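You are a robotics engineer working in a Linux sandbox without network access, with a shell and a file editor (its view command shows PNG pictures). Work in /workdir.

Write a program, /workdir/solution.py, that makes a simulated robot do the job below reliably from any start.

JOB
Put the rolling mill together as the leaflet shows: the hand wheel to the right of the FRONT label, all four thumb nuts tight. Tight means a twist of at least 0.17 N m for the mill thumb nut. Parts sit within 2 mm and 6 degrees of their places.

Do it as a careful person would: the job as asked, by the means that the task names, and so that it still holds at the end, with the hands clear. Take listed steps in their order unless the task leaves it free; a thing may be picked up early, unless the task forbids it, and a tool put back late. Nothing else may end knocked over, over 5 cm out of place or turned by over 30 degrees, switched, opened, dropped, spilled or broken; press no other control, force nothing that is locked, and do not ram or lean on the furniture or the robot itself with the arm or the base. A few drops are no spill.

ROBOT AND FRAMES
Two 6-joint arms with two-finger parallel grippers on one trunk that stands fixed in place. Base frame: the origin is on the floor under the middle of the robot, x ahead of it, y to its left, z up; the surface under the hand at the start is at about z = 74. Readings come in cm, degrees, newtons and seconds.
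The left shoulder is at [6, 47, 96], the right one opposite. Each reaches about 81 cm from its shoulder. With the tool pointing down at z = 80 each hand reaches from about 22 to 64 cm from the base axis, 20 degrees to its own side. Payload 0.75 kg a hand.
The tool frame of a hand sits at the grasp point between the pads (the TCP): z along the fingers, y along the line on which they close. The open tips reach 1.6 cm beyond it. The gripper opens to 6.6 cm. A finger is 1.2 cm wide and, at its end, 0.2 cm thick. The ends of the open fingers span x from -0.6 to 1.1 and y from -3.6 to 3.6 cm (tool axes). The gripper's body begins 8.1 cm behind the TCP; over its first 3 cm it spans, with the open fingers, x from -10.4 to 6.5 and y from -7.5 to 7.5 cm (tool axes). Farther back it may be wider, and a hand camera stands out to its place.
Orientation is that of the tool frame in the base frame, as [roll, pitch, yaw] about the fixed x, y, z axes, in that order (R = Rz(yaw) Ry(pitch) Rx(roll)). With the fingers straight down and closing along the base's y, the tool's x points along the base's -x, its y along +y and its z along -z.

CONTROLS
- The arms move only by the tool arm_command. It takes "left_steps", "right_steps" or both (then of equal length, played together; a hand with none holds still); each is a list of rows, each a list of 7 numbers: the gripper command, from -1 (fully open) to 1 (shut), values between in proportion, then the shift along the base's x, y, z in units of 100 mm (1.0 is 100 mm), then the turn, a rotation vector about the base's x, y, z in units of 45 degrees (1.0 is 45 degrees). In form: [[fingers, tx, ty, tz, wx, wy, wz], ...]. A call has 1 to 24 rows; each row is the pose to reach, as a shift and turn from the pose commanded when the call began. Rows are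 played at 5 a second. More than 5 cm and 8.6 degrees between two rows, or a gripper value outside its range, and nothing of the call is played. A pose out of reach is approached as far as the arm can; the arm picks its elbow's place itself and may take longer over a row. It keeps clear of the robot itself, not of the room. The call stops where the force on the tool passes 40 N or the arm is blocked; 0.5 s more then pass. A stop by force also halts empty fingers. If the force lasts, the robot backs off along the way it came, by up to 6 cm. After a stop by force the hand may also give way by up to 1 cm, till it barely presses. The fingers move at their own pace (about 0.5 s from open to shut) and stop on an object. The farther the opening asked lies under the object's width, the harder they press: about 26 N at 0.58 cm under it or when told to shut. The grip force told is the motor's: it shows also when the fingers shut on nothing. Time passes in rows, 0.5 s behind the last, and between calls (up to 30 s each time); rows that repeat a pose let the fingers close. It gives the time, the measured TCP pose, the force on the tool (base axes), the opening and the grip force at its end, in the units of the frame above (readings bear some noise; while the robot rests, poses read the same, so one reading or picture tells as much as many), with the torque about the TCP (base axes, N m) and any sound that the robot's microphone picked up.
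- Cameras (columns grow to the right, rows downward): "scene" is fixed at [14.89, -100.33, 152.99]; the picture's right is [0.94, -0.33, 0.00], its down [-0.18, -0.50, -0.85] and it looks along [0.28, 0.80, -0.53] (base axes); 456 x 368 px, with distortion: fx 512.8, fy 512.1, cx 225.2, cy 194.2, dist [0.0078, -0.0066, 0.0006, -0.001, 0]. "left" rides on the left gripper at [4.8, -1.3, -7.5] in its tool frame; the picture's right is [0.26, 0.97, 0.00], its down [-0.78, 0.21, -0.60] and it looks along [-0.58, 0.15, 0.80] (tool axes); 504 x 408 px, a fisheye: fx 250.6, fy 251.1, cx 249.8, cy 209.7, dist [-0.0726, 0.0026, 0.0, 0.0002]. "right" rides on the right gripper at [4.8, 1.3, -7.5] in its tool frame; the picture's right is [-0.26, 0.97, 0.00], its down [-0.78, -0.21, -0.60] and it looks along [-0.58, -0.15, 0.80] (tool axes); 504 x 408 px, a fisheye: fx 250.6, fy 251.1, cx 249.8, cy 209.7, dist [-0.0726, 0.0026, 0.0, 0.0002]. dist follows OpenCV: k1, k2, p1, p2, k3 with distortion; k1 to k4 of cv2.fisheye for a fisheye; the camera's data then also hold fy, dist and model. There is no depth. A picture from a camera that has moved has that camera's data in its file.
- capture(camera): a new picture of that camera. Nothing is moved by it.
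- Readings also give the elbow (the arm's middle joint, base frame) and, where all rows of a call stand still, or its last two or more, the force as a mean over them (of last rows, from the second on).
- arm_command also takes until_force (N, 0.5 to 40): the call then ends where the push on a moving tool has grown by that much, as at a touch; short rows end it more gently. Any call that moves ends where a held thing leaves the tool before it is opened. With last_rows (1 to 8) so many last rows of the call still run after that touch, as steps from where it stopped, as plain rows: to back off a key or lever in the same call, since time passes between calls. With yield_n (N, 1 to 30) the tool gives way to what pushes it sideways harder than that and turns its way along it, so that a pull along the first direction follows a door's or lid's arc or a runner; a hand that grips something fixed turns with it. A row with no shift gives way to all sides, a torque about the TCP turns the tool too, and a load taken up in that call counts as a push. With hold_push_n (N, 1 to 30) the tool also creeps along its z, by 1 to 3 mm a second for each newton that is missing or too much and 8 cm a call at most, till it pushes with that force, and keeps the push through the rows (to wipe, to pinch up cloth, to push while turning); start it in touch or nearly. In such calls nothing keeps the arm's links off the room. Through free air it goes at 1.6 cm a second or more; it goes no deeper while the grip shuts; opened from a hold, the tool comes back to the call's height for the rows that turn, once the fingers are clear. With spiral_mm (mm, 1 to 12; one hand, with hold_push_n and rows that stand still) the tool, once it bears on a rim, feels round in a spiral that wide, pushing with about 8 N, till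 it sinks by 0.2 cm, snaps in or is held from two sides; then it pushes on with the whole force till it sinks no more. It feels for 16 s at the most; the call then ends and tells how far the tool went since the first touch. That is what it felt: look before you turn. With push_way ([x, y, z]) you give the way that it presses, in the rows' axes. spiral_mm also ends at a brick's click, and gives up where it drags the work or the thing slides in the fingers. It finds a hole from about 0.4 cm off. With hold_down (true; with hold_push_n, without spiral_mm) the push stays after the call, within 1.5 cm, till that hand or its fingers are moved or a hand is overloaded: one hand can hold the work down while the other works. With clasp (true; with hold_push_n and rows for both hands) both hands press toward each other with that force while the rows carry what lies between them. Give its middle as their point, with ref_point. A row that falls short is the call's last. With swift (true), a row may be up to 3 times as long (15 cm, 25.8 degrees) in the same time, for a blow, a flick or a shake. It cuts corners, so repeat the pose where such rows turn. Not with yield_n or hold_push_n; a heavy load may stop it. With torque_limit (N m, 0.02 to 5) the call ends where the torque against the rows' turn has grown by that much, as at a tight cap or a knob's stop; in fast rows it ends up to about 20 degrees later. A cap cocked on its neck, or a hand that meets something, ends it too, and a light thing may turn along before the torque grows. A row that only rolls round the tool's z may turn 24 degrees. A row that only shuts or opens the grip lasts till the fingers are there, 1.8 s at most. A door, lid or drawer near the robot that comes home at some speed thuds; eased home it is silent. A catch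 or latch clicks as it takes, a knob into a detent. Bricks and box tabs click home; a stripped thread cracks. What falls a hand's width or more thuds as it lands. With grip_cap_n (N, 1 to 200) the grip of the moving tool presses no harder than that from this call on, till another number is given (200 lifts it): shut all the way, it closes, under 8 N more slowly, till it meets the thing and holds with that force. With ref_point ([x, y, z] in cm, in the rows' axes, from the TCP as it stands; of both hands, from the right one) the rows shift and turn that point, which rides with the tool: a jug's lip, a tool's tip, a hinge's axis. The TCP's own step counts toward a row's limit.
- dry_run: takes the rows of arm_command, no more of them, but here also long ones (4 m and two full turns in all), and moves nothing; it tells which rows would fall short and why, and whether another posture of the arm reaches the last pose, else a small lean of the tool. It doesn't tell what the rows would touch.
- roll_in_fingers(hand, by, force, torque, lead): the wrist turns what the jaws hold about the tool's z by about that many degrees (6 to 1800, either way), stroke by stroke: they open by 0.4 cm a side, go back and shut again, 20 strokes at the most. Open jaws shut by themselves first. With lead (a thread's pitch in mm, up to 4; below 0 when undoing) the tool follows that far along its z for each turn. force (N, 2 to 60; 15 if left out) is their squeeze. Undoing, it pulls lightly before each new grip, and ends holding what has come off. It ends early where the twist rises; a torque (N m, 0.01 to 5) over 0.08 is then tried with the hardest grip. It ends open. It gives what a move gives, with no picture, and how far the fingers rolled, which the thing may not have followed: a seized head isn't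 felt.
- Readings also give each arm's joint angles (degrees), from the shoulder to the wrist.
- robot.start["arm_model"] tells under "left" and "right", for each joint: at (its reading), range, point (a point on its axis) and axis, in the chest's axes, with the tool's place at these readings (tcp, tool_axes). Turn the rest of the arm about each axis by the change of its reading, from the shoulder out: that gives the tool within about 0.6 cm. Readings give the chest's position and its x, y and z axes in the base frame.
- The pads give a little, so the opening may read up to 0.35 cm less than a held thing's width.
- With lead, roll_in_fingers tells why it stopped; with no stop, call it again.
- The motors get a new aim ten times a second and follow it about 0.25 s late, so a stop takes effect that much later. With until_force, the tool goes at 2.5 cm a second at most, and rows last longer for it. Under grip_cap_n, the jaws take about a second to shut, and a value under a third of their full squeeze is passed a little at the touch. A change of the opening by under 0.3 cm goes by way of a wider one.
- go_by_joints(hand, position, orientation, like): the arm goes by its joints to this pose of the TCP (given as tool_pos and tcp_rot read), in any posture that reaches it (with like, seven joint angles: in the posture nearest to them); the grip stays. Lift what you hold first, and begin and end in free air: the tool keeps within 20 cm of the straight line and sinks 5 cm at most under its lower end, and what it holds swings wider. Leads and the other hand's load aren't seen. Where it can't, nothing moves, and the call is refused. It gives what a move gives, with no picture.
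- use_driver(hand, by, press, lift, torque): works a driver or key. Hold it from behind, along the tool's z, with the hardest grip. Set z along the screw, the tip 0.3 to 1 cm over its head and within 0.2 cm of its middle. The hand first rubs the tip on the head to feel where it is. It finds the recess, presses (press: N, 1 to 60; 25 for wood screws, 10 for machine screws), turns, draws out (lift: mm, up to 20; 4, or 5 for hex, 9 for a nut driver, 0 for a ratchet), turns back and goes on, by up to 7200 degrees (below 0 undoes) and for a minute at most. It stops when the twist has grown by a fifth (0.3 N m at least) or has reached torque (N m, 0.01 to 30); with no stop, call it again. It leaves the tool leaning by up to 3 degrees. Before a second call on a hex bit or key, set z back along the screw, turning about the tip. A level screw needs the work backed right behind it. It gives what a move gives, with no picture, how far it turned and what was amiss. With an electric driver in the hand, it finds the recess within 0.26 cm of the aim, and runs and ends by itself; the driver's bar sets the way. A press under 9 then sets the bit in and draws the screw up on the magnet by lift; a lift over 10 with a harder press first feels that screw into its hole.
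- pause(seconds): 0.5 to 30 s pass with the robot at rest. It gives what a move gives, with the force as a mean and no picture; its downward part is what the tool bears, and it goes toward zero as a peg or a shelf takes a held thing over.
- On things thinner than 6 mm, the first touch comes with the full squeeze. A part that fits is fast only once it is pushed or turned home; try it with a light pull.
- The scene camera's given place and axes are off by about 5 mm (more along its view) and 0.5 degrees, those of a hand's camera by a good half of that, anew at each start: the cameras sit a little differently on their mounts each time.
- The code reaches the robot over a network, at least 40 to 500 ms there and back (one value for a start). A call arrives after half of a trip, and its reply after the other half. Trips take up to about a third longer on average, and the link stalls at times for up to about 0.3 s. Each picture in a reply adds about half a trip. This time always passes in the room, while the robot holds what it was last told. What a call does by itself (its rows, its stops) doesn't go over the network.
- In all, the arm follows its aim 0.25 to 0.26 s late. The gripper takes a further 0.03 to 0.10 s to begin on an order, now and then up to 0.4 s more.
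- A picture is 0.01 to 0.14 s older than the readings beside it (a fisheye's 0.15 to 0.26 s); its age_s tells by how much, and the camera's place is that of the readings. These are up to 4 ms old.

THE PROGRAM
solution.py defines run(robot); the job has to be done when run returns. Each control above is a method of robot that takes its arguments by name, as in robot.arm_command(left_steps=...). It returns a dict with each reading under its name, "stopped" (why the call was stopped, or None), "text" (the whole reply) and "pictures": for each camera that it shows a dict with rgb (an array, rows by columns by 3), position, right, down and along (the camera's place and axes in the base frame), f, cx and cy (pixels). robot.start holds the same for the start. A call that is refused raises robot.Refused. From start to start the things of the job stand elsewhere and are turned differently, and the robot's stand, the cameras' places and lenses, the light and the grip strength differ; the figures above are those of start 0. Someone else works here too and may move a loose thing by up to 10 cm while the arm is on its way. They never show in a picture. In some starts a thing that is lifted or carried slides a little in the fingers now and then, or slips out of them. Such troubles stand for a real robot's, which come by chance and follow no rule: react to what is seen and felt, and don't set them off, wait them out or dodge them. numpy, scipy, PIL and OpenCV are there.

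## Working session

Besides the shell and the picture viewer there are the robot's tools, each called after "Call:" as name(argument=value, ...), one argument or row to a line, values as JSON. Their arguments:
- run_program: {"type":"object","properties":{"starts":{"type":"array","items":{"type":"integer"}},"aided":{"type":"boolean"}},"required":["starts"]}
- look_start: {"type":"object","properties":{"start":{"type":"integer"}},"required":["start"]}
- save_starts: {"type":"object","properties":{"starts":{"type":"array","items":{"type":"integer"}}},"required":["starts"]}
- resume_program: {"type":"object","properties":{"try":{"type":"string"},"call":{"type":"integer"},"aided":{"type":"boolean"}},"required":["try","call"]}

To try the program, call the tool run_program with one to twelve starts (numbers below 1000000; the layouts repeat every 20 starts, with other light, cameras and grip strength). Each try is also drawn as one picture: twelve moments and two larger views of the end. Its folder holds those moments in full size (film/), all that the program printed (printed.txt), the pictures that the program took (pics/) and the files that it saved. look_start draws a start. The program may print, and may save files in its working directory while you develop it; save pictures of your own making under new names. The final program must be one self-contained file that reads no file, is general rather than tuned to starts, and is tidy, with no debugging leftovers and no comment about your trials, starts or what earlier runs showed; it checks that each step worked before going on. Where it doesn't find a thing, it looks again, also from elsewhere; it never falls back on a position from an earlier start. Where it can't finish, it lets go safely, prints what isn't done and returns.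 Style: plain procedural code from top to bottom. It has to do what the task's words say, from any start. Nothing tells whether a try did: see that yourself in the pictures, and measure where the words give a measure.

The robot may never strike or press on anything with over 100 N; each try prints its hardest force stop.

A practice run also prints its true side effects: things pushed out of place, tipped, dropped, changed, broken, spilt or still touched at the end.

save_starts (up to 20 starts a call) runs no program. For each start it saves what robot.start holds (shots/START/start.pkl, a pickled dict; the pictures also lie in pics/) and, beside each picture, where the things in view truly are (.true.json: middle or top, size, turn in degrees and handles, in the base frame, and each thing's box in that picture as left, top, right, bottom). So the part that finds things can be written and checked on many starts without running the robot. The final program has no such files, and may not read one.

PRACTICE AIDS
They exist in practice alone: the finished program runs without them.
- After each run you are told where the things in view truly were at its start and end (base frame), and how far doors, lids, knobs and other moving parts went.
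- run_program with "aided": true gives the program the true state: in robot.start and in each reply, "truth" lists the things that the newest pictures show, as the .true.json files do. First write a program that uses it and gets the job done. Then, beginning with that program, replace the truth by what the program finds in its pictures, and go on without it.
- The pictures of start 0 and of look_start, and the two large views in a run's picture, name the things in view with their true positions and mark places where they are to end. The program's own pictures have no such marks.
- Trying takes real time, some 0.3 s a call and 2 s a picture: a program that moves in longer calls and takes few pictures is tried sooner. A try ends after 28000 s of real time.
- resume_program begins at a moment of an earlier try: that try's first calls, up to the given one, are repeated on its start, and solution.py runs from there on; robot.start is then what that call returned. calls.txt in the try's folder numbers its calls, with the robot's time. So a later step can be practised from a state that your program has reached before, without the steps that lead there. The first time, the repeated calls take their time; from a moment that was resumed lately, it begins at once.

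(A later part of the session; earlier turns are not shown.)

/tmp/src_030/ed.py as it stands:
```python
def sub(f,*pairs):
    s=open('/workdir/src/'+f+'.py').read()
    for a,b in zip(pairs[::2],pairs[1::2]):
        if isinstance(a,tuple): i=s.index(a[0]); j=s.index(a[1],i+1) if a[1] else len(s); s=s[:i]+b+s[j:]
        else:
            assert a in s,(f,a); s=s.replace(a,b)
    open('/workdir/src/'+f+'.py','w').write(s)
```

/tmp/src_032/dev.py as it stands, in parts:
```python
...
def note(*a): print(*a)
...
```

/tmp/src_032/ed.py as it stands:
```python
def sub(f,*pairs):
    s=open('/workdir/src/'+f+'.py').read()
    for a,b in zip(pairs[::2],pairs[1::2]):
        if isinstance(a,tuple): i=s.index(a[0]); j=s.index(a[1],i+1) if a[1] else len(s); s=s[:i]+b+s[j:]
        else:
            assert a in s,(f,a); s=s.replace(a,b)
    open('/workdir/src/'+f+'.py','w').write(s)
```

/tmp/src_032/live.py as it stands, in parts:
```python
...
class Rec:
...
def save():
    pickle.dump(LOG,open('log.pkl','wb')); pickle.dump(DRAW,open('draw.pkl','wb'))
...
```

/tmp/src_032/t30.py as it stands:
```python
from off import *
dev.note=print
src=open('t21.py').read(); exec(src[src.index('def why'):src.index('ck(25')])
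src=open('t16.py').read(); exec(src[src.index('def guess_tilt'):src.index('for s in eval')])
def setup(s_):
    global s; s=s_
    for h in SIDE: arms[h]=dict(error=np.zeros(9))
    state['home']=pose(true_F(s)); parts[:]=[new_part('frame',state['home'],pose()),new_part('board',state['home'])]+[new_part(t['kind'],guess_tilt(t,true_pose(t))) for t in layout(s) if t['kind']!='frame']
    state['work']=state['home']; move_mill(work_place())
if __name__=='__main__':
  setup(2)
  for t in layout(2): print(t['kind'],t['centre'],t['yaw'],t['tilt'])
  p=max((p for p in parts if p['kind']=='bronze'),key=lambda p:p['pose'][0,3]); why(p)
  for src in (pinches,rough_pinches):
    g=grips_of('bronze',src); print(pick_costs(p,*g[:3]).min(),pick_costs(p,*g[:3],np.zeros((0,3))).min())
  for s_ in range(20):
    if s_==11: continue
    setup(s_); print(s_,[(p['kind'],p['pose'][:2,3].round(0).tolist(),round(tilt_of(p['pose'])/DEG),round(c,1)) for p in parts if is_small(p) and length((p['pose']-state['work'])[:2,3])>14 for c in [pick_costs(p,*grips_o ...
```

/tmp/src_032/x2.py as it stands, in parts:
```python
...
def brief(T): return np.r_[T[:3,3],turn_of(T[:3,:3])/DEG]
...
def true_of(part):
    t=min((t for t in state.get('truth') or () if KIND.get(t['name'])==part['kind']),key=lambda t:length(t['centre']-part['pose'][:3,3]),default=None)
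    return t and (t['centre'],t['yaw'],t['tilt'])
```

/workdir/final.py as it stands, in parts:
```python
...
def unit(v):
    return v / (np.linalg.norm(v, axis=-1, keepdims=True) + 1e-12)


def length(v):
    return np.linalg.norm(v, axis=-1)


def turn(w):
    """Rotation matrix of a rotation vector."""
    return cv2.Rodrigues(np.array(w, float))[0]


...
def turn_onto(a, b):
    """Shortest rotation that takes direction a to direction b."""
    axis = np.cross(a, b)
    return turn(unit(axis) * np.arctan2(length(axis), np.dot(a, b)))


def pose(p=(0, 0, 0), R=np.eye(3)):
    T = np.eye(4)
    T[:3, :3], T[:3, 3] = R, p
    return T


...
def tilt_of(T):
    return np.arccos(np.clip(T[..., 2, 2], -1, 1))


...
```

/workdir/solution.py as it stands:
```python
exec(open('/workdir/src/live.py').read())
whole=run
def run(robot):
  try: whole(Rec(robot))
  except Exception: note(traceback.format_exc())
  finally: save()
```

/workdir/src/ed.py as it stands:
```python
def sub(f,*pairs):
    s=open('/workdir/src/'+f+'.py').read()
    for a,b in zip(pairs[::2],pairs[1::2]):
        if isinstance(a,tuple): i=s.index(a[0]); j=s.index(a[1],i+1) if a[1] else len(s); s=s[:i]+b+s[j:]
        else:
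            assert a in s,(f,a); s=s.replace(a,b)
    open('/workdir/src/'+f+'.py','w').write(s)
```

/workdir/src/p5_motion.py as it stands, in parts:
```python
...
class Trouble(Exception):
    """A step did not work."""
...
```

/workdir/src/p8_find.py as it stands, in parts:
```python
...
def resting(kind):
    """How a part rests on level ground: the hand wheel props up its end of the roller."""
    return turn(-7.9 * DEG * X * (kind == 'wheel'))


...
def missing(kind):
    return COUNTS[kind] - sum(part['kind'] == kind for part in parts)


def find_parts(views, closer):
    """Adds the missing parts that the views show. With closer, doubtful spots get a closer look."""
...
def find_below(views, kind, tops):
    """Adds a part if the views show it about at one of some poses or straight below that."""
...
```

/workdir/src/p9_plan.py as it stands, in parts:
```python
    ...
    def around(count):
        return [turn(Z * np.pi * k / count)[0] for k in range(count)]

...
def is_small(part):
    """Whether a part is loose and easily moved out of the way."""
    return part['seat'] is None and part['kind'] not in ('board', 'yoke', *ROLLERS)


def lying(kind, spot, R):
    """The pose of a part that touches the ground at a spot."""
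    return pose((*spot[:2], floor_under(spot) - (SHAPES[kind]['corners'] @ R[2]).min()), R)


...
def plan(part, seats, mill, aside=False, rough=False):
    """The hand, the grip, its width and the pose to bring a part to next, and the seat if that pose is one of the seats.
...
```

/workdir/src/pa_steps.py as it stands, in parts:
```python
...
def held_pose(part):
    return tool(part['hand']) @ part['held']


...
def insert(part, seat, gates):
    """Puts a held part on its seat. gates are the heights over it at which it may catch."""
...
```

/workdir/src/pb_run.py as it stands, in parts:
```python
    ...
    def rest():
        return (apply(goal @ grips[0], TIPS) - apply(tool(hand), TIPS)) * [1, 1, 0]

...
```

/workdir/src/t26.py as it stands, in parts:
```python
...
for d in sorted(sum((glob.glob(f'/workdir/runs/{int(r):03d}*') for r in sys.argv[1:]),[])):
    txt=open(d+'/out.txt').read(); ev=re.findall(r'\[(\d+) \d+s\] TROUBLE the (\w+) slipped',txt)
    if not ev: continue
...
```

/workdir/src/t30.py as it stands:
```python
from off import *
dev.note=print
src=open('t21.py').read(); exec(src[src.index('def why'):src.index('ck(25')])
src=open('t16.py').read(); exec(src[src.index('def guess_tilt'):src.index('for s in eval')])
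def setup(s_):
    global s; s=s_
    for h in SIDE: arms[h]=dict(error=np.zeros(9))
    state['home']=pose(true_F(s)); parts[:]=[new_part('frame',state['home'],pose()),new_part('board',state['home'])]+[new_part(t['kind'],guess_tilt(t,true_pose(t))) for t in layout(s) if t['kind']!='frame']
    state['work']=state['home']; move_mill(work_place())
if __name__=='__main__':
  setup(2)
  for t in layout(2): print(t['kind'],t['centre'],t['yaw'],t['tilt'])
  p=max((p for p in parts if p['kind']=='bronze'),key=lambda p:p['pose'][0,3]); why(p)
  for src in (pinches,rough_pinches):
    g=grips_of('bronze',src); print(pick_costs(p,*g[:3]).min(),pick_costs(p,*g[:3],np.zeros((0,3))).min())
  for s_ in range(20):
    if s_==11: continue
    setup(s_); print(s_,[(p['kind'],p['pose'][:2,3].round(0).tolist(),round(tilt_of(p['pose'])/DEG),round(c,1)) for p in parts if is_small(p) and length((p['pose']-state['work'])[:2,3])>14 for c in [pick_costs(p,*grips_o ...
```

```bash
cd /workdir/src; export OMP_NUM_THREADS=1 OPENBLAS_NUM_THREADS=1
cat > /tmp/e1.py <<'EOF'
import sys; sys.path.insert(0,'/workdir/src')
from ed import sub
sub('p8_find',"FALLEN = [turn(w * DEG) for w in (90 * X, 90 * Y, 180 * X)]\n",
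'''# The turns, in degrees, after which a part that falls over comes to rest.
FALLS = {'bronze': (90 * X, 90 * Y, 180 * X), 'cap': (90 * X, 90 * Y, 180 * X), 'double': (90 * X, 90 * Y),
         'nut': (48 * X, 90 * X, 180 * X), 'gear': (90 * X, 144 * X, 180 * X), 'handle': (108 * X, 70 * Y)}
''',
("    return [turn(Z * yaw * DEG) @ R for R in FALLEN","def refine_over"),
'''    return [turn(Z * yaw * DEG) @ turn(fall * DEG) for fall in FALLS[kind]
            for yaw in (np.arange(0, PERIODS[kind], step) if kind == 'double' or fall[0] == 180 else range(0, 360, 15))]


''',
"if kind in BLOCKS and score < 0.55 or kind in ('nut', 'gear') and score < 0.3 and state['dropped']:","if kind in BLOCKS and score < 0.55 or kind in FALLS and kind in state['last seen']:",
'''            find_below(views, kind, [T] + [top] * (top is not T))
            find_parts(views, False)
''','''            find_parts(views, False)
            if missing(kind):
                find_below(views, kind, [T] + [top] * (top is not T))
''')
sub('pb_run',"'dropped': False, ","")
sub('pa_steps',"part['pose'], state['dropped'] = held_pose(part), True","part['pose'] = held_pose(part)",
("    up = T[:3, :3] @ (T[2, :3] if","    note('  down'"),
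'''    righted = turn_onto(T[:3, 2], Z) if tilt_of(T) < RIGHTING.get(part['kind'], 0) * DEG + 0.01 else np.eye(3)
    part['pose'] = T if T is part['taken'] else lying(part['kind'], held_pose(part)[:3, 3], righted @ T[:3, :3])
''')
sub('p5_motion',"    arms[hand]['gap'] = gap\n","    arms[hand]['gap'] = min(gap, OPEN)\n")
sub('p9_plan',"REGRIP_COST = 4.0\n","""REGRIP_COST = 4.0
# The tilts, in degrees, from which parts surely drop back onto their feet.
RIGHTING = {'bronze': 22, 'double': 22, 'cap': 22, 'nut': 22, 'gear': 60, 'handle': 35}
""",
"""for axis in around(8)],
            'gear': [(0.2 * Z, axis, 2.0, 0, True) for axis in around(8)],
            'handle': [(-0.7 * Z, turn(a * DEG * Z) @ Y, 1.6, abs(a) / 10, not a) for a in (0, -20, 20)],
""","""for axis in around(8)]
            + [(0.3 * Z, axis, 2.35, 2, False) for axis in around(8)],
            'gear': [(0.2 * Z, axis, 2.0, 0, True) for axis in around(8)]
            + [(-0.5 * Z, axis, 5.15, 3, False) for axis in around(16)[1::2]],
            'handle': [(-0.7 * Z, turn(a * DEG * Z) @ Y, 1.6, abs(a) / 10, not a) for a in (0, -20, 20)]
            + [(-0.1 * Z + y * Y, X, 1.6, 3, False) for y in (-0.3, 0.3)],
""",
("def lyings(part):","def mill_before"),'''def lyings(part):
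    """The rotations in which to set a part down: upright, or leaning a little as it does. One that has fallen over
    may need to lie on another side first."""
    kind, tilt = part['kind'], tilt_of(part['pose']) / DEG
    sides = [resting(kind)]
    if kind in FALLS and tilt > (15 if kind in BLOCKS else 35):
        sides.append(turn(RIGHTING[kind] * DEG * unit(np.cross(part['pose'][2, :3] + 0.01 * Y, Z))))
    if kind in FALLS and tilt > 55:
        sides += [turn(way * fall * DEG) for fall in FALLS[kind] for way in (1, -1) if fall.max() <= 90]
    return [turn(Z * yaw * DEG) @ R for R in sides for yaw in np.arange(0, 360, 30)]


''')
EOF
python3 /tmp/e1.py; grep -n FALLEN *.py | grep -v "^t"
cat > t40.py <<'EOF'
from t30 import *
state.update({'last seen':{},'tries':0,'troubles':0})
def fail(*a): raise Trouble()
dev.lose=fail; rng=np.random.default_rng(int(sys.argv[1]))
N=[]; dev.note=lambda *a:N.append(a)
for kind in FALLS:
  for fall in FALLS[kind]:
    setup(0); p=next(p for p in parts if p['kind']==kind); spot=np.array([(42,26,75.),(47,-8,75.)][int(sys.argv[1])%2])
    parts[:]=[o for o in parts if o is p or not is_small(o) or length((o['pose']-state['work'])[:2,3])>12 and length(o['pose'][:3,3]-spot)>7]
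    p['pose']=lying(kind,spot,turn(Z*rng.uniform(0,6.3))@turn(fall*DEG)); seats=next(s[1] for s in STEPS if s[0]==kind); out=[]; t0=time.time()
    for k in range(6):
        try: hand,grip,w,T,seat=plan(p,seats,state['work'])
        except Trouble: out.append('FAIL'); break
        out.append('%s %s %s w%.1f t%d'%(N[-1][3][5:],hand[0],N[-1][6][5:],w,tilt_of(T)/DEG))
        if seat is not None: break
        R=turn_onto(T[:3, 2], Z) if tilt_of(T) < RIGHTING.get(kind, 0) * DEG + 0.01 else np.eye(3)
        p['pose']=lying(kind,T[:3,3],R@T[:3,:3])
    print(kind,fall,' | '.join(out),round(time.time()-t0),flush=True)
EOF
python3 t40.py 0 > /tmp/o0 & python3 t40.py 1 > /tmp/o1; wait; cat /tmp/o0 /tmp/o1
```

```text
Traceback (most recent call last):
  File "/workdir/src/t40.py", line 12, in <module>
    try: hand,grip,w,T,seat=plan(p,seats,state['work'])
                            ~~~~^^^^^^^^^^^^^^^^^^^^^^^
  File "/workdir/src/p9_plan.py", line 197, in plan
    rests = rests_for(part, lyings(part), mill)
  File "/workdir/src/p9_plan.py", line 93, in rests_for
    room = cKDTree(state['lane']).query(spots[:, :2])[0] - radius
                   ~~~~~^^^^^^^^
KeyError: 'lane'
Traceback (most recent call last):
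  File "/workdir/src/t40.py", line 12, in <module>
    try: hand,grip,w,T,seat=plan(p,seats,state['work'])
                            ~~~~^^^^^^^^^^^^^^^^^^^^^^^
  File "/workdir/src/p9_plan.py", line 197, in plan
    rests = rests_for(part, lyings(part), mill)
  File "/workdir/src/p9_plan.py", line 93, in rests_for
    room = cKDTree(state['lane']).query(spots[:, :2])[0] - radius
                   ~~~~~^^^^^^^^
KeyError: 'lane'
```

```bash
cd /workdir/src; export OMP_NUM_THREADS=1 OPENBLAS_NUM_THREADS=1
sed -i "s/'troubles':0})/'troubles':0,'lane':np.zeros((0,2))})/" t40.py
python3 t40.py 0 > /tmp/o0 & python3 t40.py 1 > /tmp/o1; wait; cat /tmp/o0 /tmp/o1
```

```text
bronze [90.  0.  0.] 14.2 l 20 48 w3.0 t21 | 1.5 l 0 0 w2.5 t0 2
bronze [ 0. 90.  0.] 10.4 l 40 28 w2.5 t21 | 1.5 l 0 0 w2.5 t0 2
bronze [180.   0.   0.] 19.0 l 50 40 w2.5 t90 | 10.5 l 35 33 w2.5 t21 | 1.5 l 0 0 w2.5 t0 5
cap [90.  0.  0.] 10.7 l 20 48 w3.0 t21 | 0.0 l 0 0 w2.5 t0 2
cap [ 0. 90.  0.] 11.2 l 20 48 w2.5 t21 | 0.2 l 0 0 w2.5 t0 2
cap [180.   0.   0.] 18.5 l 45 45 w3.0 t90 | 9.3 l 45 45 w3.0 t0 | 0.0 l 0 0 w2.5 t0 5
double [90.  0.  0.] 10.7 l 15 53 w3.0 t21 | 0.0 l 0 0 w2.5 t0 3
double [ 0. 90.  0.] 8.4 l 60 30 w2.5 t180 3
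nut [48.  0.  0.] 1.6 l 38 10 w2.4 t0 0
nut [90.  0.  0.] 9.1 l 20 22 w2.4 t48 | 1.6 l 38 10 w2.4 t0 11
nut [180.   0.   0.] 17.0 l 45 45 w2.4 t90 | 8.4 l 50 40 w2.4 t0 57
gear [90.  0.  0.] 13.6 l 19 18 w5.2 t59 | 0.4 l 0 0 w2.0 t0 8
gear [144.   0.   0.] 16.1 l 40 46 w5.2 t59 | 0.4 l 0 0 w2.0 t0 9
gear [180.   0.   0.] 18.9 l 50 41 w5.2 t90 | 7.4 l 60 30 w2.0 t0 12
handle [108.   0.   0.] 14.3 l 18 55 w1.6 t34 | 0.1 l 0 0 w1.6 t0 2
handle [ 0. 70.  0.] 3.7 l 60 10 w1.6 t0 0
bronze [90.  0.  0.] 16.0 l 35 33 w3.0 t21 | 1.5 l 0 0 w2.5 t0 3
bronze [ 0. 90.  0.] 16.6 r 0 0 w2.5 t90 | 11.6 l 45 23 w2.5 t21 | 1.5 l 0 0 w2.5 t0 5
bronze [180.   0.   0.] 23.9 r 30 60 w2.5 t90 | 12.3 r 40 50 w2.5 t0 23
cap [90.  0.  0.] 11.7 r 25 43 w3.0 t21 | 13.3 r 40 40 w3.0 t0 | 2.3 l 5 5 w2.5 t0 4
cap [ 0. 90.  0.] 10.4 l 35 33 w2.5 t21 | 0.1 l 0 0 w2.5 t0 3
cap [180.   0.   0.] 17.3 r 45 45 w2.5 t90 | 7.7 r 55 35 w2.5 t0 5
double [90.  0.  0.] 11.2 r 20 48 w3.0 t21 | 8.6 l 30 30 w3.0 t0 | 0.1 l 0 0 w2.5 t0 4
double [ 0. 90.  0.] 8.2 r 60 30 w2.5 t0 2
nut [48.  0.  0.] 2.1 l 33 15 w2.4 t0 0
nut [90.  0.  0.] 7.7 r 55 35 w2.4 t0 12
nut [180.   0.   0.] 16.2 r 45 45 w2.4 t90 | 7.7 l 60 30 w2.4 t0 27
gear [90.  0.  0.] 11.1 l 40 50 w2.0 t0 | 0.4 l 0 0 w2.0 t0 6
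gear [144.   0.   0.] 18.1 r 8 51 w5.2 t90 | 7.6 r 60 30 w2.0 t0 12
gear [180.   0.   0.] 19.2 r 45 46 w5.2 t90 | 7.6 r 60 30 w2.0 t0 12
handle [108.   0.   0.] 19.5 r 24 62 w2.2 t34 | 5.3 r 30 30 w1.6 t0 16
handle [ 0. 70.  0.] 3.5 l 55 15 w1.6 t0 0
```

```bash
cd /workdir/src; cat > sol_stress.py <<'EOF'
exec(open('/workdir/src/live.py').read())
whole=run
rng=np.random.default_rng(START); DROP=[0]
real_play,real_travel=play,travel
def travel(hand,T):
    load=arms[hand]['load']
    DROP[0]=bool(load) and START!=168 and state['tries']==0 and rng.random()<{'gear':.7,'handle':.8,'nut':.4}.get(load['kind'],.3)
    try: real_travel(hand,T)
    finally: DROP[0]=0
def play(hand,aims,**o):
    if DROP[0] and len(aims)>4:
        DROP[0]=0; arm=arms[hand]; load=arm['load']; k=int(rng.integers(2,max(3,min(len(aims)-4,20)))); rec=state['robot']
        class W:
            def arm_command(s,**kw):
                for r in kw[hand+'_steps'][k:]: r[0]=-1
                return rec.arm_command(**kw)
        state['robot']=W(); real_play(hand,aims[:k+3]); state['robot']=rec
        note('DROPPED',load['kind'],k,len(aims),brief(held_pose(load))[:3]); return real_play(hand,[arm['aim']]*3)
    return real_play(hand,aims,**o)
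real_near=search_near
def search_near(kind):
    real_near(kind); p={'kind':kind,'pose':state['last seen'][kind]*[[1],[1],[0],[1]]+pose(75*Z)-np.eye(4)}
    note('LANDED',kind,true_of(p),'missing',missing(kind),brief(parts[-1]['pose'])[:3],round(tilt_of(parts[-1]['pose'])/DEG))
def run(robot):
  try: whole(Rec(robot))
  except Exception: note(traceback.format_exc())
  finally: save()
EOF
cp sol_stress.py ../solution.py; sed -i 's/SHOVED"/SHOVED|DROPPED|LANDED"/' ../lg
```

```text
(no output)
```

Call:
run_program(
  starts=[168,166,169,180,184,185],
  aided=true,
)

```text
start 168: the program ran to its end; ended at 1704 s after 1002 calls; force stops 0; side effects: none; picture: runs/035_start168/film.png
truly, at the start (base frame, cm): bronze bearing block middle [35.6, 17.9, 75.6], turned 146.0 degrees; bronze bearing block middle [44.5, 29.4, 75.6], turned 85.0 degrees; hand wheel roller middle [55.4, 23.1, 77.9], turned -90.0 degrees; double bearing block middle [39.7, 42.5, 75.5], turned -163.0 degrees; double bearing block middle [57.0, 34.7, 75.9], turned -180.0 degrees; plain roller middle [62.7, 24.0, 77.9], turned -90.0 degrees; blue bearing cap middle [38.5, -13.6, 76.0], turned -111.0 degrees; blue bearing cap middle [47.2, 40.3, 75.2], turned 1.0 degrees; mill yoke middle [61.1, -13.6, 77.1], turned 133.0 degrees; adjusting gear middle [43.2, -25.3, 75.8], turned -113.0 degrees; adjusting gear middle [54.5, -31.4, 75.0], turned 156.0 degrees; gap handle middle [32.8, 0.9, 76.4], turned 118.0 degrees; mill thumb nut middle [40.0, 9.0, 75.5], turned -90.0 degrees; mill thumb nut middle [40.0, 3.2, 75.5], turned -90.0 degrees; mill thumb nut middle [40.0, -2.6, 75.5], turned -90.0 degrees; mill thumb nut middle [40.0, -8.4, 75.5], turned -90.0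 degrees
truly, at the end (base frame, cm): hand wheel roller middle [52.6, 2.2, 79.7], turned -95.0 degrees; double bearing block middle [52.4, -1.0, 81.3], turned -95.0 degrees; plain roller middle [52.7, 3.2, 82.8], turned -94.0 degrees; blue bearing cap middle [52.4, -1.0, 84.1], turned 86.0 degrees; mill yoke middle [52.7, 3.2, 86.7], turned 86.0 degrees; adjusting gear middle [52.3, -0.9, 87.4], turned -173.0 degrees; adjusting gear middle [52.9, 7.4, 87.4], turned -105.0 degrees; gap handle middle [52.6, 3.2, 88.8], turned 86.0 degrees; mill thumb nut middle [48.7, 7.6, 86.9], turned -118.0 degrees; mill thumb nut middle [57.3, 7.0, 86.9], turned -108.0 degrees; mill thumb nut middle [56.7, -1.4, 86.9], turned -143.0 degrees; mill thumb nut middle [48.1, -0.7, 86.9], turned -112.0 degrees
The mill is assembled.

start 166: the program ran to its end; ended at 2120 s after 1179 calls; force stops 0; side effects: none; picture: runs/035_start166/film.png
truly, at the start (base frame, cm): bronze bearing block middle [41.2, 23.3, 75.6], turned 58.0 degrees; bronze bearing block middle [46.2, 32.4, 75.6], turned 125.0 degrees; hand wheel roller middle [55.4, 23.1, 77.9], turned -90.0 degrees; double bearing block middle [33.8, 22.1, 76.0], turned -111.0 degrees; double bearing block middle [59.9, 34.8, 75.9], turned 63.0 degrees; plain roller middle [62.7, 24.0, 77.9], turned -90.0 degrees; blue bearing cap middle [45.9, 17.5, 76.0], turned 174.0 degrees; blue bearing cap middle [70.6, 25.3, 75.2], turned -137.0 degrees; mill yoke middle [62.3, -21.1, 77.1], turned -165.0 degrees; adjusting gear middle [32.7, -17.2, 75.4], turned -43.0 degrees; adjusting gear middle [34.6, -3.9, 75.7], turned 89.0 degrees; gap handle middle [50.3, -22.4, 77.2], turned -45.0 degrees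; mill thumb nut middle [40.0, 9.0, 75.5], turned -90.0 degrees; mill thumb nut middle [40.0, 3.2, 75.5], turned -90.0 degrees; mill thumb nut middle [40.0, -2.6, 75.5], turned -90.0 degrees; mill thumb nut middle [40.5, -11.0, 75.5], turned -33.0 degrees
truly, at the end (base frame, cm): hand wheel roller middle [53.0, 1.7, 79.7], turned -97.0 degrees; double bearing block middle [52.6, -1.5, 81.3], turned -97.0 degrees; plain roller middle [53.2, 2.7, 82.8], turned -97.0 degrees; blue bearing cap middle [52.6, -1.5, 84.1], turned -97.0 degrees; mill yoke middle [53.2, 2.7, 86.7], turned -97.0 degrees; adjusting gear middle [53.7, 6.9, 87.4], turned 3.0 degrees; adjusting gear middle [52.7, -1.5, 87.4], turned 117.0 degrees; gap handle middle [53.2, 2.7, 88.8], turned -97.0 degrees; mill thumb nut middle [49.4, 7.3, 86.9], turned -151.0 degrees; mill thumb nut middle [57.9, 6.3, 86.9], turned -119.0 degrees; mill thumb nut middle [56.9, -2.0, 86.9], turned -69.0 degrees; mill thumb nut middle [48.4, -1.0, 86.9], turned -66.0 degrees
Trying again, because the bronze slipped from the fingers.
Trying again, because the bronze slipped from the fingers.
Trying again, because the bronze slipped from the fingers.
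Trying again, because the double slipped from the fingers.
Trying again, because the nut slipped from the fingers.
Trying again, because the gear slipped from the fingers.
Trying again, because the handle slipped from the fingers.
The mill is assembled.

start 169: the program ran to its end; ended at 2385 s after 1335 calls; force stops 0; side effects: none; picture: runs/035_start169/film.png
truly, at the start (base frame, cm): bronze bearing block middle [64.1, 11.7, 75.6], turned -34.0 degrees; bronze bearing block middle [55.8, 34.3, 75.2], turned -74.0 degrees; hand wheel roller middle [55.4, 23.1, 77.9], turned -90.0 degrees; double bearing block middle [68.8, 20.4, 75.9], turned 96.0 degrees; double bearing block middle [41.2, 10.4, 76.3], turned 174.0 degrees; plain roller middle [62.7, 24.0, 77.9], turned -90.0 degrees; blue bearing cap middle [57.4, 41.4, 75.2], turned 176.0 degrees; blue bearing cap middle [37.9, 40.7, 75.2], turned 134.0 degrees; mill yoke middle [59.5, -17.0, 77.1], turned -90.0 degrees; adjusting gear middle [54.2, -32.0, 75.0], turned -108.0 degrees; adjusting gear middle [48.1, -18.5, 75.8], turned 10.0 degrees; gap handle middle [35.2, -21.6, 77.2], turned 56.0 degrees; mill thumb nut middle [41.3, 15.5, 75.5], turned 165.0 degrees; mill thumb nut middle [40.0, 3.2, 75.5], turned -90.0 degrees; mill thumb nut middle [40.0, -2.6, 75.5], turned -90.0 degrees; mill thumb nut middle [41.7, -8.6, 75.5], turned 159.0 degrees
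truly, at the end (base frame, cm): hand wheel roller middle [52.5, 1.9, 79.7], turned -99.0 degrees; double bearing block middle [52.0, -1.3, 81.3], turned -98.0 degrees; plain roller middle [52.6, 2.8, 82.8], turned -98.0 degrees; blue bearing cap middle [52.0, -1.3, 84.1], turned 82.0 degrees; mill yoke middle [52.7, 2.9, 86.7], turned -98.0 degrees; adjusting gear middle [53.3, 7.0, 87.4], turned 26.0 degrees; adjusting gear middle [52.1, -1.3, 87.4], turned -63.0 degrees; gap handle middle [52.7, 2.9, 88.8], turned 81.0 degrees; mill thumb nut middle [49.0, 7.6, 86.9], turned 104.0 degrees; mill thumb nut middle [57.5, 6.3, 86.9], turned -169.0 degrees; mill thumb nut middle [56.3, -2.0, 86.9], turned 99.0 degrees; mill thumb nut middle [47.8, -0.7, 86.9], turned 84.0 degrees
Trying again, because the nut is not where it was.
Trying again, because the bronze slipped from the fingers.
Trying again, because the double slipped from the fingers.
Trying again, because the yoke slipped from the fingers.
Trying again, because the nut slipped from the fingers.
Trying again, because the gear slipped from the fingers.
Trying again, because the gear slipped from the fingers.
Trying again, because the handle slipped from the fingers.
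Trying again, because the handle slipped from the fingers.
Trying again, because the handle is not where it was.
Trying again, because the handle is not where it was.
Trying again, because the handle is not where it was.
Trying again, because the handle is not where it was.
The mill is assembled.

start 180: the program ran to its end; ended at 1896 s after 1124 calls; force stops 0; side effects: none; picture: runs/035_start180/film.png
truly, at the start (base frame, cm): bronze bearing block middle [35.1, 28.9, 75.6], turned -172.0 degrees; bronze bearing block middle [51.6, 34.9, 74.8], turned 74.0 degrees; hand wheel roller middle [55.4, 23.1, 77.9], turned -90.0 degrees; double bearing block middle [40.4, 28.2, 76.3], turned 121.0 degrees; double bearing block middle [59.8, 36.6, 75.5], turned -94.0 degrees; plain roller middle [62.7, 24.0, 77.9], turned -90.0 degrees; blue bearing cap middle [47.0, 15.2, 76.0], turned 28.0 degrees; blue bearing cap middle [72.6, 27.3, 75.2], turned -128.0 degrees; mill yoke middle [65.5, -18.4, 76.5], turned 170.0 degrees; adjusting gear middle [42.8, -15.4, 75.8], turned -89.0 degrees; adjusting gear middle [51.8, -28.1, 75.6], turned 18.0 degrees; gap handle middle [32.9, -4.1, 76.4], turned 97.0 degrees; mill thumb nut middle [40.1, 20.6, 75.5], turned 104.0 degrees; mill thumb nut middle [40.0, 3.2, 75.5], turned -90.0 degrees; mill thumb nut middle [40.1, -1.7, 75.5], turned -130.0 degrees; mill thumb nut middle [40.0, -8.4, 75.5], turned -90.0 degrees
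truly, at the end (base frame, cm): hand wheel roller middle [52.9, 2.0, 79.7], turned -93.0 degrees; double bearing block middle [52.7, -1.3, 81.3], turned 86.0 degrees; plain roller middle [53.0, 2.9, 82.8], turned -94.0 degrees; blue bearing cap middle [52.7, -1.2, 84.1], turned 87.0 degrees; mill yoke middle [53.1, 3.0, 86.7], turned -93.0 degrees; adjusting gear middle [52.8, -1.2, 87.4], turned -150.0 degrees; adjusting gear middle [53.3, 7.2, 87.4], turned 10.0 degrees; gap handle middle [53.0, 3.0, 88.8], turned 87.0 degrees; mill thumb nut middle [48.5, -1.0, 86.9], turned -90.0 degrees; mill thumb nut middle [48.9, 7.4, 86.9], turned -91.0 degrees; mill thumb nut middle [57.0, -1.5, 86.9], turned 151.0 degrees; mill thumb nut middle [57.5, 6.9, 86.9], turned -153.0 degrees
Trying again, because the nut slipped from the fingers.
Trying again, because the bronze is not where it was.
Trying again, because the wheel slipped from the fingers.
Trying again, because the roller slipped from the fingers.
Trying again, because the nut slipped from the fingers.
Trying again, because the nut slipped from the fingers.
Trying again, because the nut is not where it was.
Trying again, because the gear slipped from the fingers.
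Trying again, because the gear slipped from the fingers.
The mill is assembled.

start 184: the program ran to its end; ended at 1850 s after 1110 calls; force stops 0; side effects: mill driven was dropped, not set down; mill yoke was dropped, not set down; mill high was dropped, not set down; mill gear was dropped, not set down; picture: runs/035_start184/film.png
truly, at the start (base frame, cm): bronze bearing block middle [30.1, 32.3, 75.6], turned 133.0 degrees; bronze bearing block middle [63.0, 33.2, 75.2], turned 178.0 degrees; hand wheel roller middle [50.4, 28.1, 77.9], turned -90.0 degrees; double bearing block middle [56.1, 39.7, 75.9], turned -73.0 degrees; double bearing block middle [26.9, 25.7, 75.5], turned 3.0 degrees; plain roller middle [57.7, 29.0, 77.9], turned -90.0 degrees; blue bearing cap middle [54.5, -3.4, 76.0], turned -120.0 degrees; blue bearing cap middle [30.2, 39.6, 75.6], turned -61.0 degrees; mill yoke middle [47.8, -22.4, 76.3], turned -79.0 degrees; adjusting gear middle [29.5, 10.9, 75.7], turned -85.0 degrees; adjusting gear middle [27.6, -3.8, 75.4], turned 66.0 degrees; gap handle middle [34.1, -17.4, 77.2], turned 53.0 degrees; mill thumb nut middle [34.9, 16.8, 75.5], turned -148.0 degrees; mill thumb nut middle [35.0, 8.2, 75.5], turned -90.0 degrees; mill thumb nut middle [35.0, 2.4, 75.5], turned -90.0 degrees; mill thumb nut middle [35.0, -3.4, 75.5], turned -90.0 degrees
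truly, at the end (base frame, cm): hand wheel roller middle [48.4, 7.0, 79.7], turned -91.0 degrees; plain roller middle [48.4, 7.9, 82.8], turned -91.0 degrees; mill yoke middle [48.4, 8.0, 86.7], turned -91.0 degrees; adjusting gear middle [48.3, 3.8, 87.4], turned -58.0 degrees; adjusting gear middle [48.4, 12.2, 87.4], turned 123.0 degrees; gap handle middle [48.4, 8.0, 88.8], turned 89.0 degrees; mill thumb nut middle [44.1, 12.2, 86.9], turned -157.0 degrees; mill thumb nut middle [52.7, 12.1, 86.9], turned -138.0 degrees; mill thumb nut middle [44.0, 3.8, 86.9], turned -120.0 degrees; mill thumb nut middle [52.6, 3.7, 86.9], turned -103.0 degrees
Trying again, because the nut slipped from the fingers.
Trying again, because the wheel slipped from the fingers.
Trying again, because the roller slipped from the fingers.
Trying again, because the cap slipped from the fingers.
Trying again, because the yoke slipped from the fingers.
Trying again, because the gear slipped from the fingers.
Trying again, because the handle slipped from the fingers.
The mill is assembled.

start 185: the program ran to its end; ended at 2105 s after 1302 calls; force stops 0; side effects: none; picture: runs/035_start185/film.png
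truly, at the start (base frame, cm): bronze bearing block middle [30.9, 31.4, 75.6], turned 143.0 degrees; bronze bearing block middle [43.8, 22.2, 75.6], turned -76.0 degrees; hand wheel roller middle [50.4, 28.1, 77.9], turned -90.0 degrees; double bearing block middle [63.5, 32.0, 75.9], turned 166.0 degrees; double bearing block middle [28.3, 17.1, 76.0], turned -56.0 degrees; plain roller middle [57.7, 29.0, 77.9], turned -90.0 degrees; blue bearing cap middle [28.1, 7.8, 75.6], turned 157.0 degrees; blue bearing cap middle [61.5, 9.9, 76.0], turned -26.0 degrees; mill yoke middle [55.6, -21.8, 76.4], turned 122.0 degrees; adjusting gear middle [34.0, -25.4, 75.0], turned -118.0 degrees; adjusting gear middle [61.6, -6.6, 75.8], turned 92.0 degrees; gap handle middle [31.3, -15.9, 77.2], turned -156.0 degrees; mill thumb nut middle [35.5, 23.8, 75.5], turned 73.0 degrees; mill thumb nut middle [35.0, 8.2, 75.5], turned -90.0 degrees; mill thumb nut middle [35.0, 2.4, 75.5], turned -90.0 degrees; mill thumb nut middle [35.0, -3.4, 75.5], turned -90.0 degrees
truly, at the end (base frame, cm): hand wheel roller middle [48.0, 7.2, 79.7], turned -92.0 degrees; double bearing block middle [47.9, 3.8, 81.3], turned -92.0 degrees; plain roller middle [48.1, 8.0, 82.8], turned -93.0 degrees; blue bearing cap middle [47.9, 3.8, 84.1], turned 88.0 degrees; mill yoke middle [48.2, 8.1, 86.7], turned -92.0 degrees; adjusting gear middle [48.3, 12.3, 87.4], turned -104.0 degrees; adjusting gear middle [48.0, 3.9, 87.4], turned 99.0 degrees; gap handle middle [48.1, 8.1, 88.8], turned -92.0 degrees; mill thumb nut middle [52.5, 12.0, 86.9], turned -19.0 degrees; mill thumb nut middle [43.9, 12.4, 86.9], turned 73.0 degrees; mill thumb nut middle [52.2, 3.6, 86.9], turned -123.0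 degrees; mill thumb nut middle [43.6, 4.0, 86.9], turned -101.0 degrees
Trying again, because the bronze slipped from the fingers.
Trying again, because the double slipped from the fingers.
Trying again, because the double slipped from the fingers.
Trying again, because the double slipped from the fingers.
Trying again, because the cap slipped from the fingers.
Trying again, because the cap slipped from the fingers.
Trying again, because the nut is not where it was.
Trying again, because the nut does not go in.
Trying again, because the nut slipped from the fingers.
Trying again, because the nut slipped from the fingers.
Trying again, because the gear slipped from the fingers.
Trying again, because the gear slipped from the fingers.
Trying again, because the handle slipped from the fingers.
The mill is assembled.
```

```bash
cd /workdir; rm -rf runs/035*/pics; for s in 166 169 180 184 185; do echo == $s; ./lg 35 $s | grep -vE "SEATED|SHOVED|slipped from" | sed 's/TROUBLE the //' | cut -c1-120 | head -32; done
```

```text
== 166
106 DROPPED bronze 2 7 [39.06 28.98 78.01]
114 LANDED bronze ([41.4, 23.3, 75.6], 58.0, 0) missing 0 [41.29 23.36 75.58] 0
177 LANDED bronze ([41.1, 23.3, 75.6], 59.0, 0) missing 0 [41.16 23.53 75.58] 0
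265 !! arm_command ['heard: thud']
265 DROPPED bronze 5 15 [44.01 22.97 92.61]
276 LANDED bronze ([46.3, 31.3, 75.6], 123.0, 0) missing 0 [40.54 -11.38 75.5] 0
392 DROPPED double 18 41 [54.63 24.04 91.34]
399 LANDED double ([59.3, 24.0, 76.5], 67.0, 90) missing 0 [59.21 24.36 76.51] 91
671 !! arm_command ['heard: thud']
671 DROPPED nut 10 16 [36.21 14.68 91.05]
688 LANDED nut ([39.5, 23.2, 75.5], -76.0, 0) missing 0 [39.63 23.43 75.5] 0
942 DROPPED gear 2 16 [33.79 -3.53 86.84]
956 LANDED gear ([33.6, -3.5, 75.5], 98.0, 12) missing 0 [33.55 -3.52 75.52] 12
1024 !! arm_command ['heard: thud']
1024 DROPPED handle 11 44 [49.97 -16.4 96.36]
1031 LANDED handle ([50.1, -19.7, 77.2], -47.0, 0) missing 0 [50.11 -19.62 77.2] 0
== 169
85 nut is not where it was
91 LANDED nut ([41.7, 22.9, 75.5], -61.0, 0) missing 0 [47.83 20.23 75.5] 0
207 DROPPED bronze 3 17 [53.43 32.1 92.21]
214 LANDED bronze ([55.6, 34.4, 75.2], -83.0, 22) missing 0 [54.87 35.45 75.17] 21
336 !! arm_command ['heard: thud']
336 DROPPED double 5 27 [54.02 13.4 90.37]
348 LANDED double ([54.3, 12.4, 76.3], -1.0, 0) missing 0 [53.92 13.43 76.33] 0
504 LANDED yoke ([59.3, -17.1, 77.1], -90.0, 0) missing 0 [59.39 -16.16 77.3] 0
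570 !! arm_command ['heard: thud']
570 DROPPED nut 4 17 [42.14 21.64 92.99]
582 LANDED nut ([41.9, 22.8, 75.5], -61.0, 0) missing 0 [41.43 23.56 75.5] 0
877 !! arm_command ['heard: thud']
877 DROPPED gear 15 25 [43.06 .78 94.75]
892 LANDED gear ([45.3, -4.7, 75.8], -14.0, 0) missing 0 [45.3 -3.86 75.8] 0
937 !! arm_command ['heard: thud']
937 DROPPED gear 11 60 [55.1 -24.71 95.02]
944 LANDED gear ([54.7, -28.5, 75.5], -112.0, 11) missing 0 [54.95 -27.6 75.5] 11
982 DROPPED handle 18 32 [39.16 .35 94.15]
997 LANDED handle ([45.2, -2.2, 76.3], -97.0, 108) missing 0 [45.22 -1.4 76.22] 106
1006 !! arm_command stopped in row 4 (right hand): the held thing left the tool; the commanded pose is now the measured 
1023 LANDED handle ([45.2, -1.6, 76.3], -100.0, 108) missing 1 [39.92 13.74 87.47] 0
1079 handle is not where it was
1085 LANDED handle ([34.8, -10.5, 75.8], 126.0, 118) missing 0 [34.77 -9.93 75.98] 118
1103 handle is not where it was
1109 LANDED handle ([39.2, -9.4, 76.3], -10.0, 108) missing 0 [39.19 -8.79 76.85] 90
1126 handle is not where it was
1132 LANDED handle ([37.1, -4.6, 76.3], 63.0, 108) missing 0 [37. -4.02 76.26] 107
1152 handle is not where it was
1166 LANDED handle ([40.3, -7.6, 77.2], 62.0, 0) missing 0 [40.24 -6.9 77.2] 0
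== 180
105 DROPPED nut 4 11 [47.78 27.89 81.83]
113 LANDED nut ([41.1, 21.4, 75.5], 107.0, 0) missing 0 [61.8 36.54 75.] 37
179 bronze is not where it was
185 LANDED bronze ([55.3, 38.9, 74.8], 83.0, 0) missing 0 [55.01 38.43 74.78] 0
224 !! arm_command ['heard: thud']
224 DROPPED wheel 5 23 [54.19 21.79 94.89]
231 LANDED wheel ([55.3, 23.1, 77.9], -90.0, 26) missing 0 [54.89 23.6 77.83] 1
341 DROPPED roller 2 36 [62.59 23.51 87.37]
349 LANDED roller ([62.8, 24.1, 77.9], -90.0, 11) missing 0 [62.44 23.54 77.99] 6
521 !! arm_command ['heard: thud']
521 DROPPED nut 12 30 [43.35 -1.59 91.9]
532 LANDED nut ([42.6, -4.4, 75.5], -85.0, 0) missing 0 [42.4 -5.29 75.5] 0
551 RETRY
558 RETRY
580 DROPPED nut 3 18 [40.8 33.22 92.45]
587 LANDED nut ([40.5, 36.2, 74.7], -34.0, 0) missing 0 [40.78 20.91 75.5] 0
615 nut is not where it was
621 LANDED nut ([40.5, 36.2, 74.7], -34.0, 0) missing 1 [35.5 5.06 87.55] 0
909 !! arm_command ['heard: thud']
909 DROPPED gear 6 16 [42.62 -6.31 92.25]
923 LANDED gear ([43.1, -13.3, 75.8], -94.0, 0) missing 0 [42.41 -13.74 75.8] 0
962 !! arm_command ['heard: thud']
962 DROPPED gear 15 49 [51.42 -15.18 93.87]
969 LANDED gear ([52.0, -17.5, 75.8], 54.0, 0) missing 0 [51.31 -18.06 75.8] 0
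== 184
66 DROPPED nut 3 12 [35.62 17.88 83.44]
74 LANDED nut ([34.9, 16.8, 75.5], -148.0, 0) missing 0 [35.23 8.06 75.5] 0
231 !! arm_command ['heard: thud']
231 DROPPED wheel 7 15 [43.56 13.85 95.77]
246 LANDED wheel ([48.1, 22.3, 76.8], 17.0, 124) missing 1 [42.68 27.62 75.5] 0
396 DROPPED roller 3 22 [57.88 28.68 91.28]
403 LANDED roller ([57.8, 29.1, 77.9], -90.0, 2) missing 0 [58.03 28.6 78.05] 17
499 !! arm_command ['heard: thud']
499 DROPPED cap 8 15 [41.31 18.94 88.72]
511 LANDED cap ([39.2, 28.9, 76.0], -73.0, 0) missing 0 [39.45 28.42 76.06] 3
550 !! arm_command ['heard: thud']
550 DROPPED yoke 19 43 [49.67 -5.58 94.77]
557 LANDED yoke ([49.8, -8.1, 76.1], -81.0, 0) missing 0 [49.84 -8.61 76.19] 0
928 !! arm_command ['heard: thud']
928 DROPPED gear 4 13 [33.72 8.67 92.53]
939 LANDED gear ([29.4, 10.7, 75.7], -85.0, 16) missing 0 [29.41 10.37 75.65] 15
1003 DROPPED handle 5 12 [34.14 -7.99 80.92]
1011 LANDED handle ([34.7, -12.3, 77.2], 79.0, 0) missing 0 [34.69 -12.69 77.2] 0
1037 RETRY
== 185
65 DROPPED bronze 6 11 [42.05 27.59 78.54]
74 LANDED bronze ([43.4, 24.1, 75.6], -104.0, 0) missing 0 [43.64 24.2 75.58] 0
268 !! arm_command ['heard: thud']
268 DROPPED double 6 15 [36.63 10.23 92.69]
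279 LANDED double ([31.5, 14.5, 76.3], -53.0, 0) missing 0 [31.62 14.37 76.38] 1
325 DROPPED double 5 21 [62.09 28. 85.57]
333 LANDED double ([67.3, 31.4, 75.2], 63.0, 90) missing 0 [67.5 31.51 75.24] 90
361 LANDED double ([54.0, 42.8, 75.5], -74.0, 0) missing 0 [54.35 42.89 75.53] 0
434 !! arm_command ['heard: thud']
434 DROPPED cap 5 18 [32.56 6.67 92.39]
445 LANDED cap ([30.7, 6.1, 76.0], 163.0, 90) missing 0 [30.94 5.84 76.21] 93
531 DROPPED cap 2 15 [60.45 11.82 82.57]
540 LANDED cap ([61.2, 10.0, 76.0], -26.0, 0) missing 0 [61.67 9.9 75.99] 1
624 nut is not where it was
636 LANDED nut ([34.9, -3.4, 75.5], -90.0, 0) missing 0 [41.01 1.77 75.5] 0
657 RETRY
666 RETRY
677 RETRY
689 RETRY
690 nut does not go in
757 DROPPED nut 3 18 [36.63 24.02 92.69]
771 LANDED nut ([35.2, 24.7, 75.5], 39.0, 0) missing 0 [35.57 24.62 75.5] 0
833 !! arm_command ['heard: thud']
833 DROPPED nut 8 13 [36.67 16.38 90.03]
850 LANDED nut ([37.9, 21.8, 75.5], -75.0, 0) missing 0 [38.26 21.78 75.5] 0
1102 !! arm_command ['heard: thud']
1102 DROPPED gear 14 36 [57.85 -2.91 91.61]
1110 LANDED gear ([59.7, -5.2, 75.8], 93.0, 0) missing 0 [60.12 -5.26 75.81] 0
1149 DROPPED gear 8 13 [33.49 -3.77 77.98]
1157 LANDED gear ([34.8, -7.3, 75.8], -132.0, 0) missing 0 [35.02 -7.45 75.8] 0
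1199 DROPPED handle 6 15 [35.73 -8.53 80.8]
1207 LANDED handle ([34.1, -11.6, 77.2], -121.0, 0) missing 0 [34.27 -11.78 77.2] 0
```

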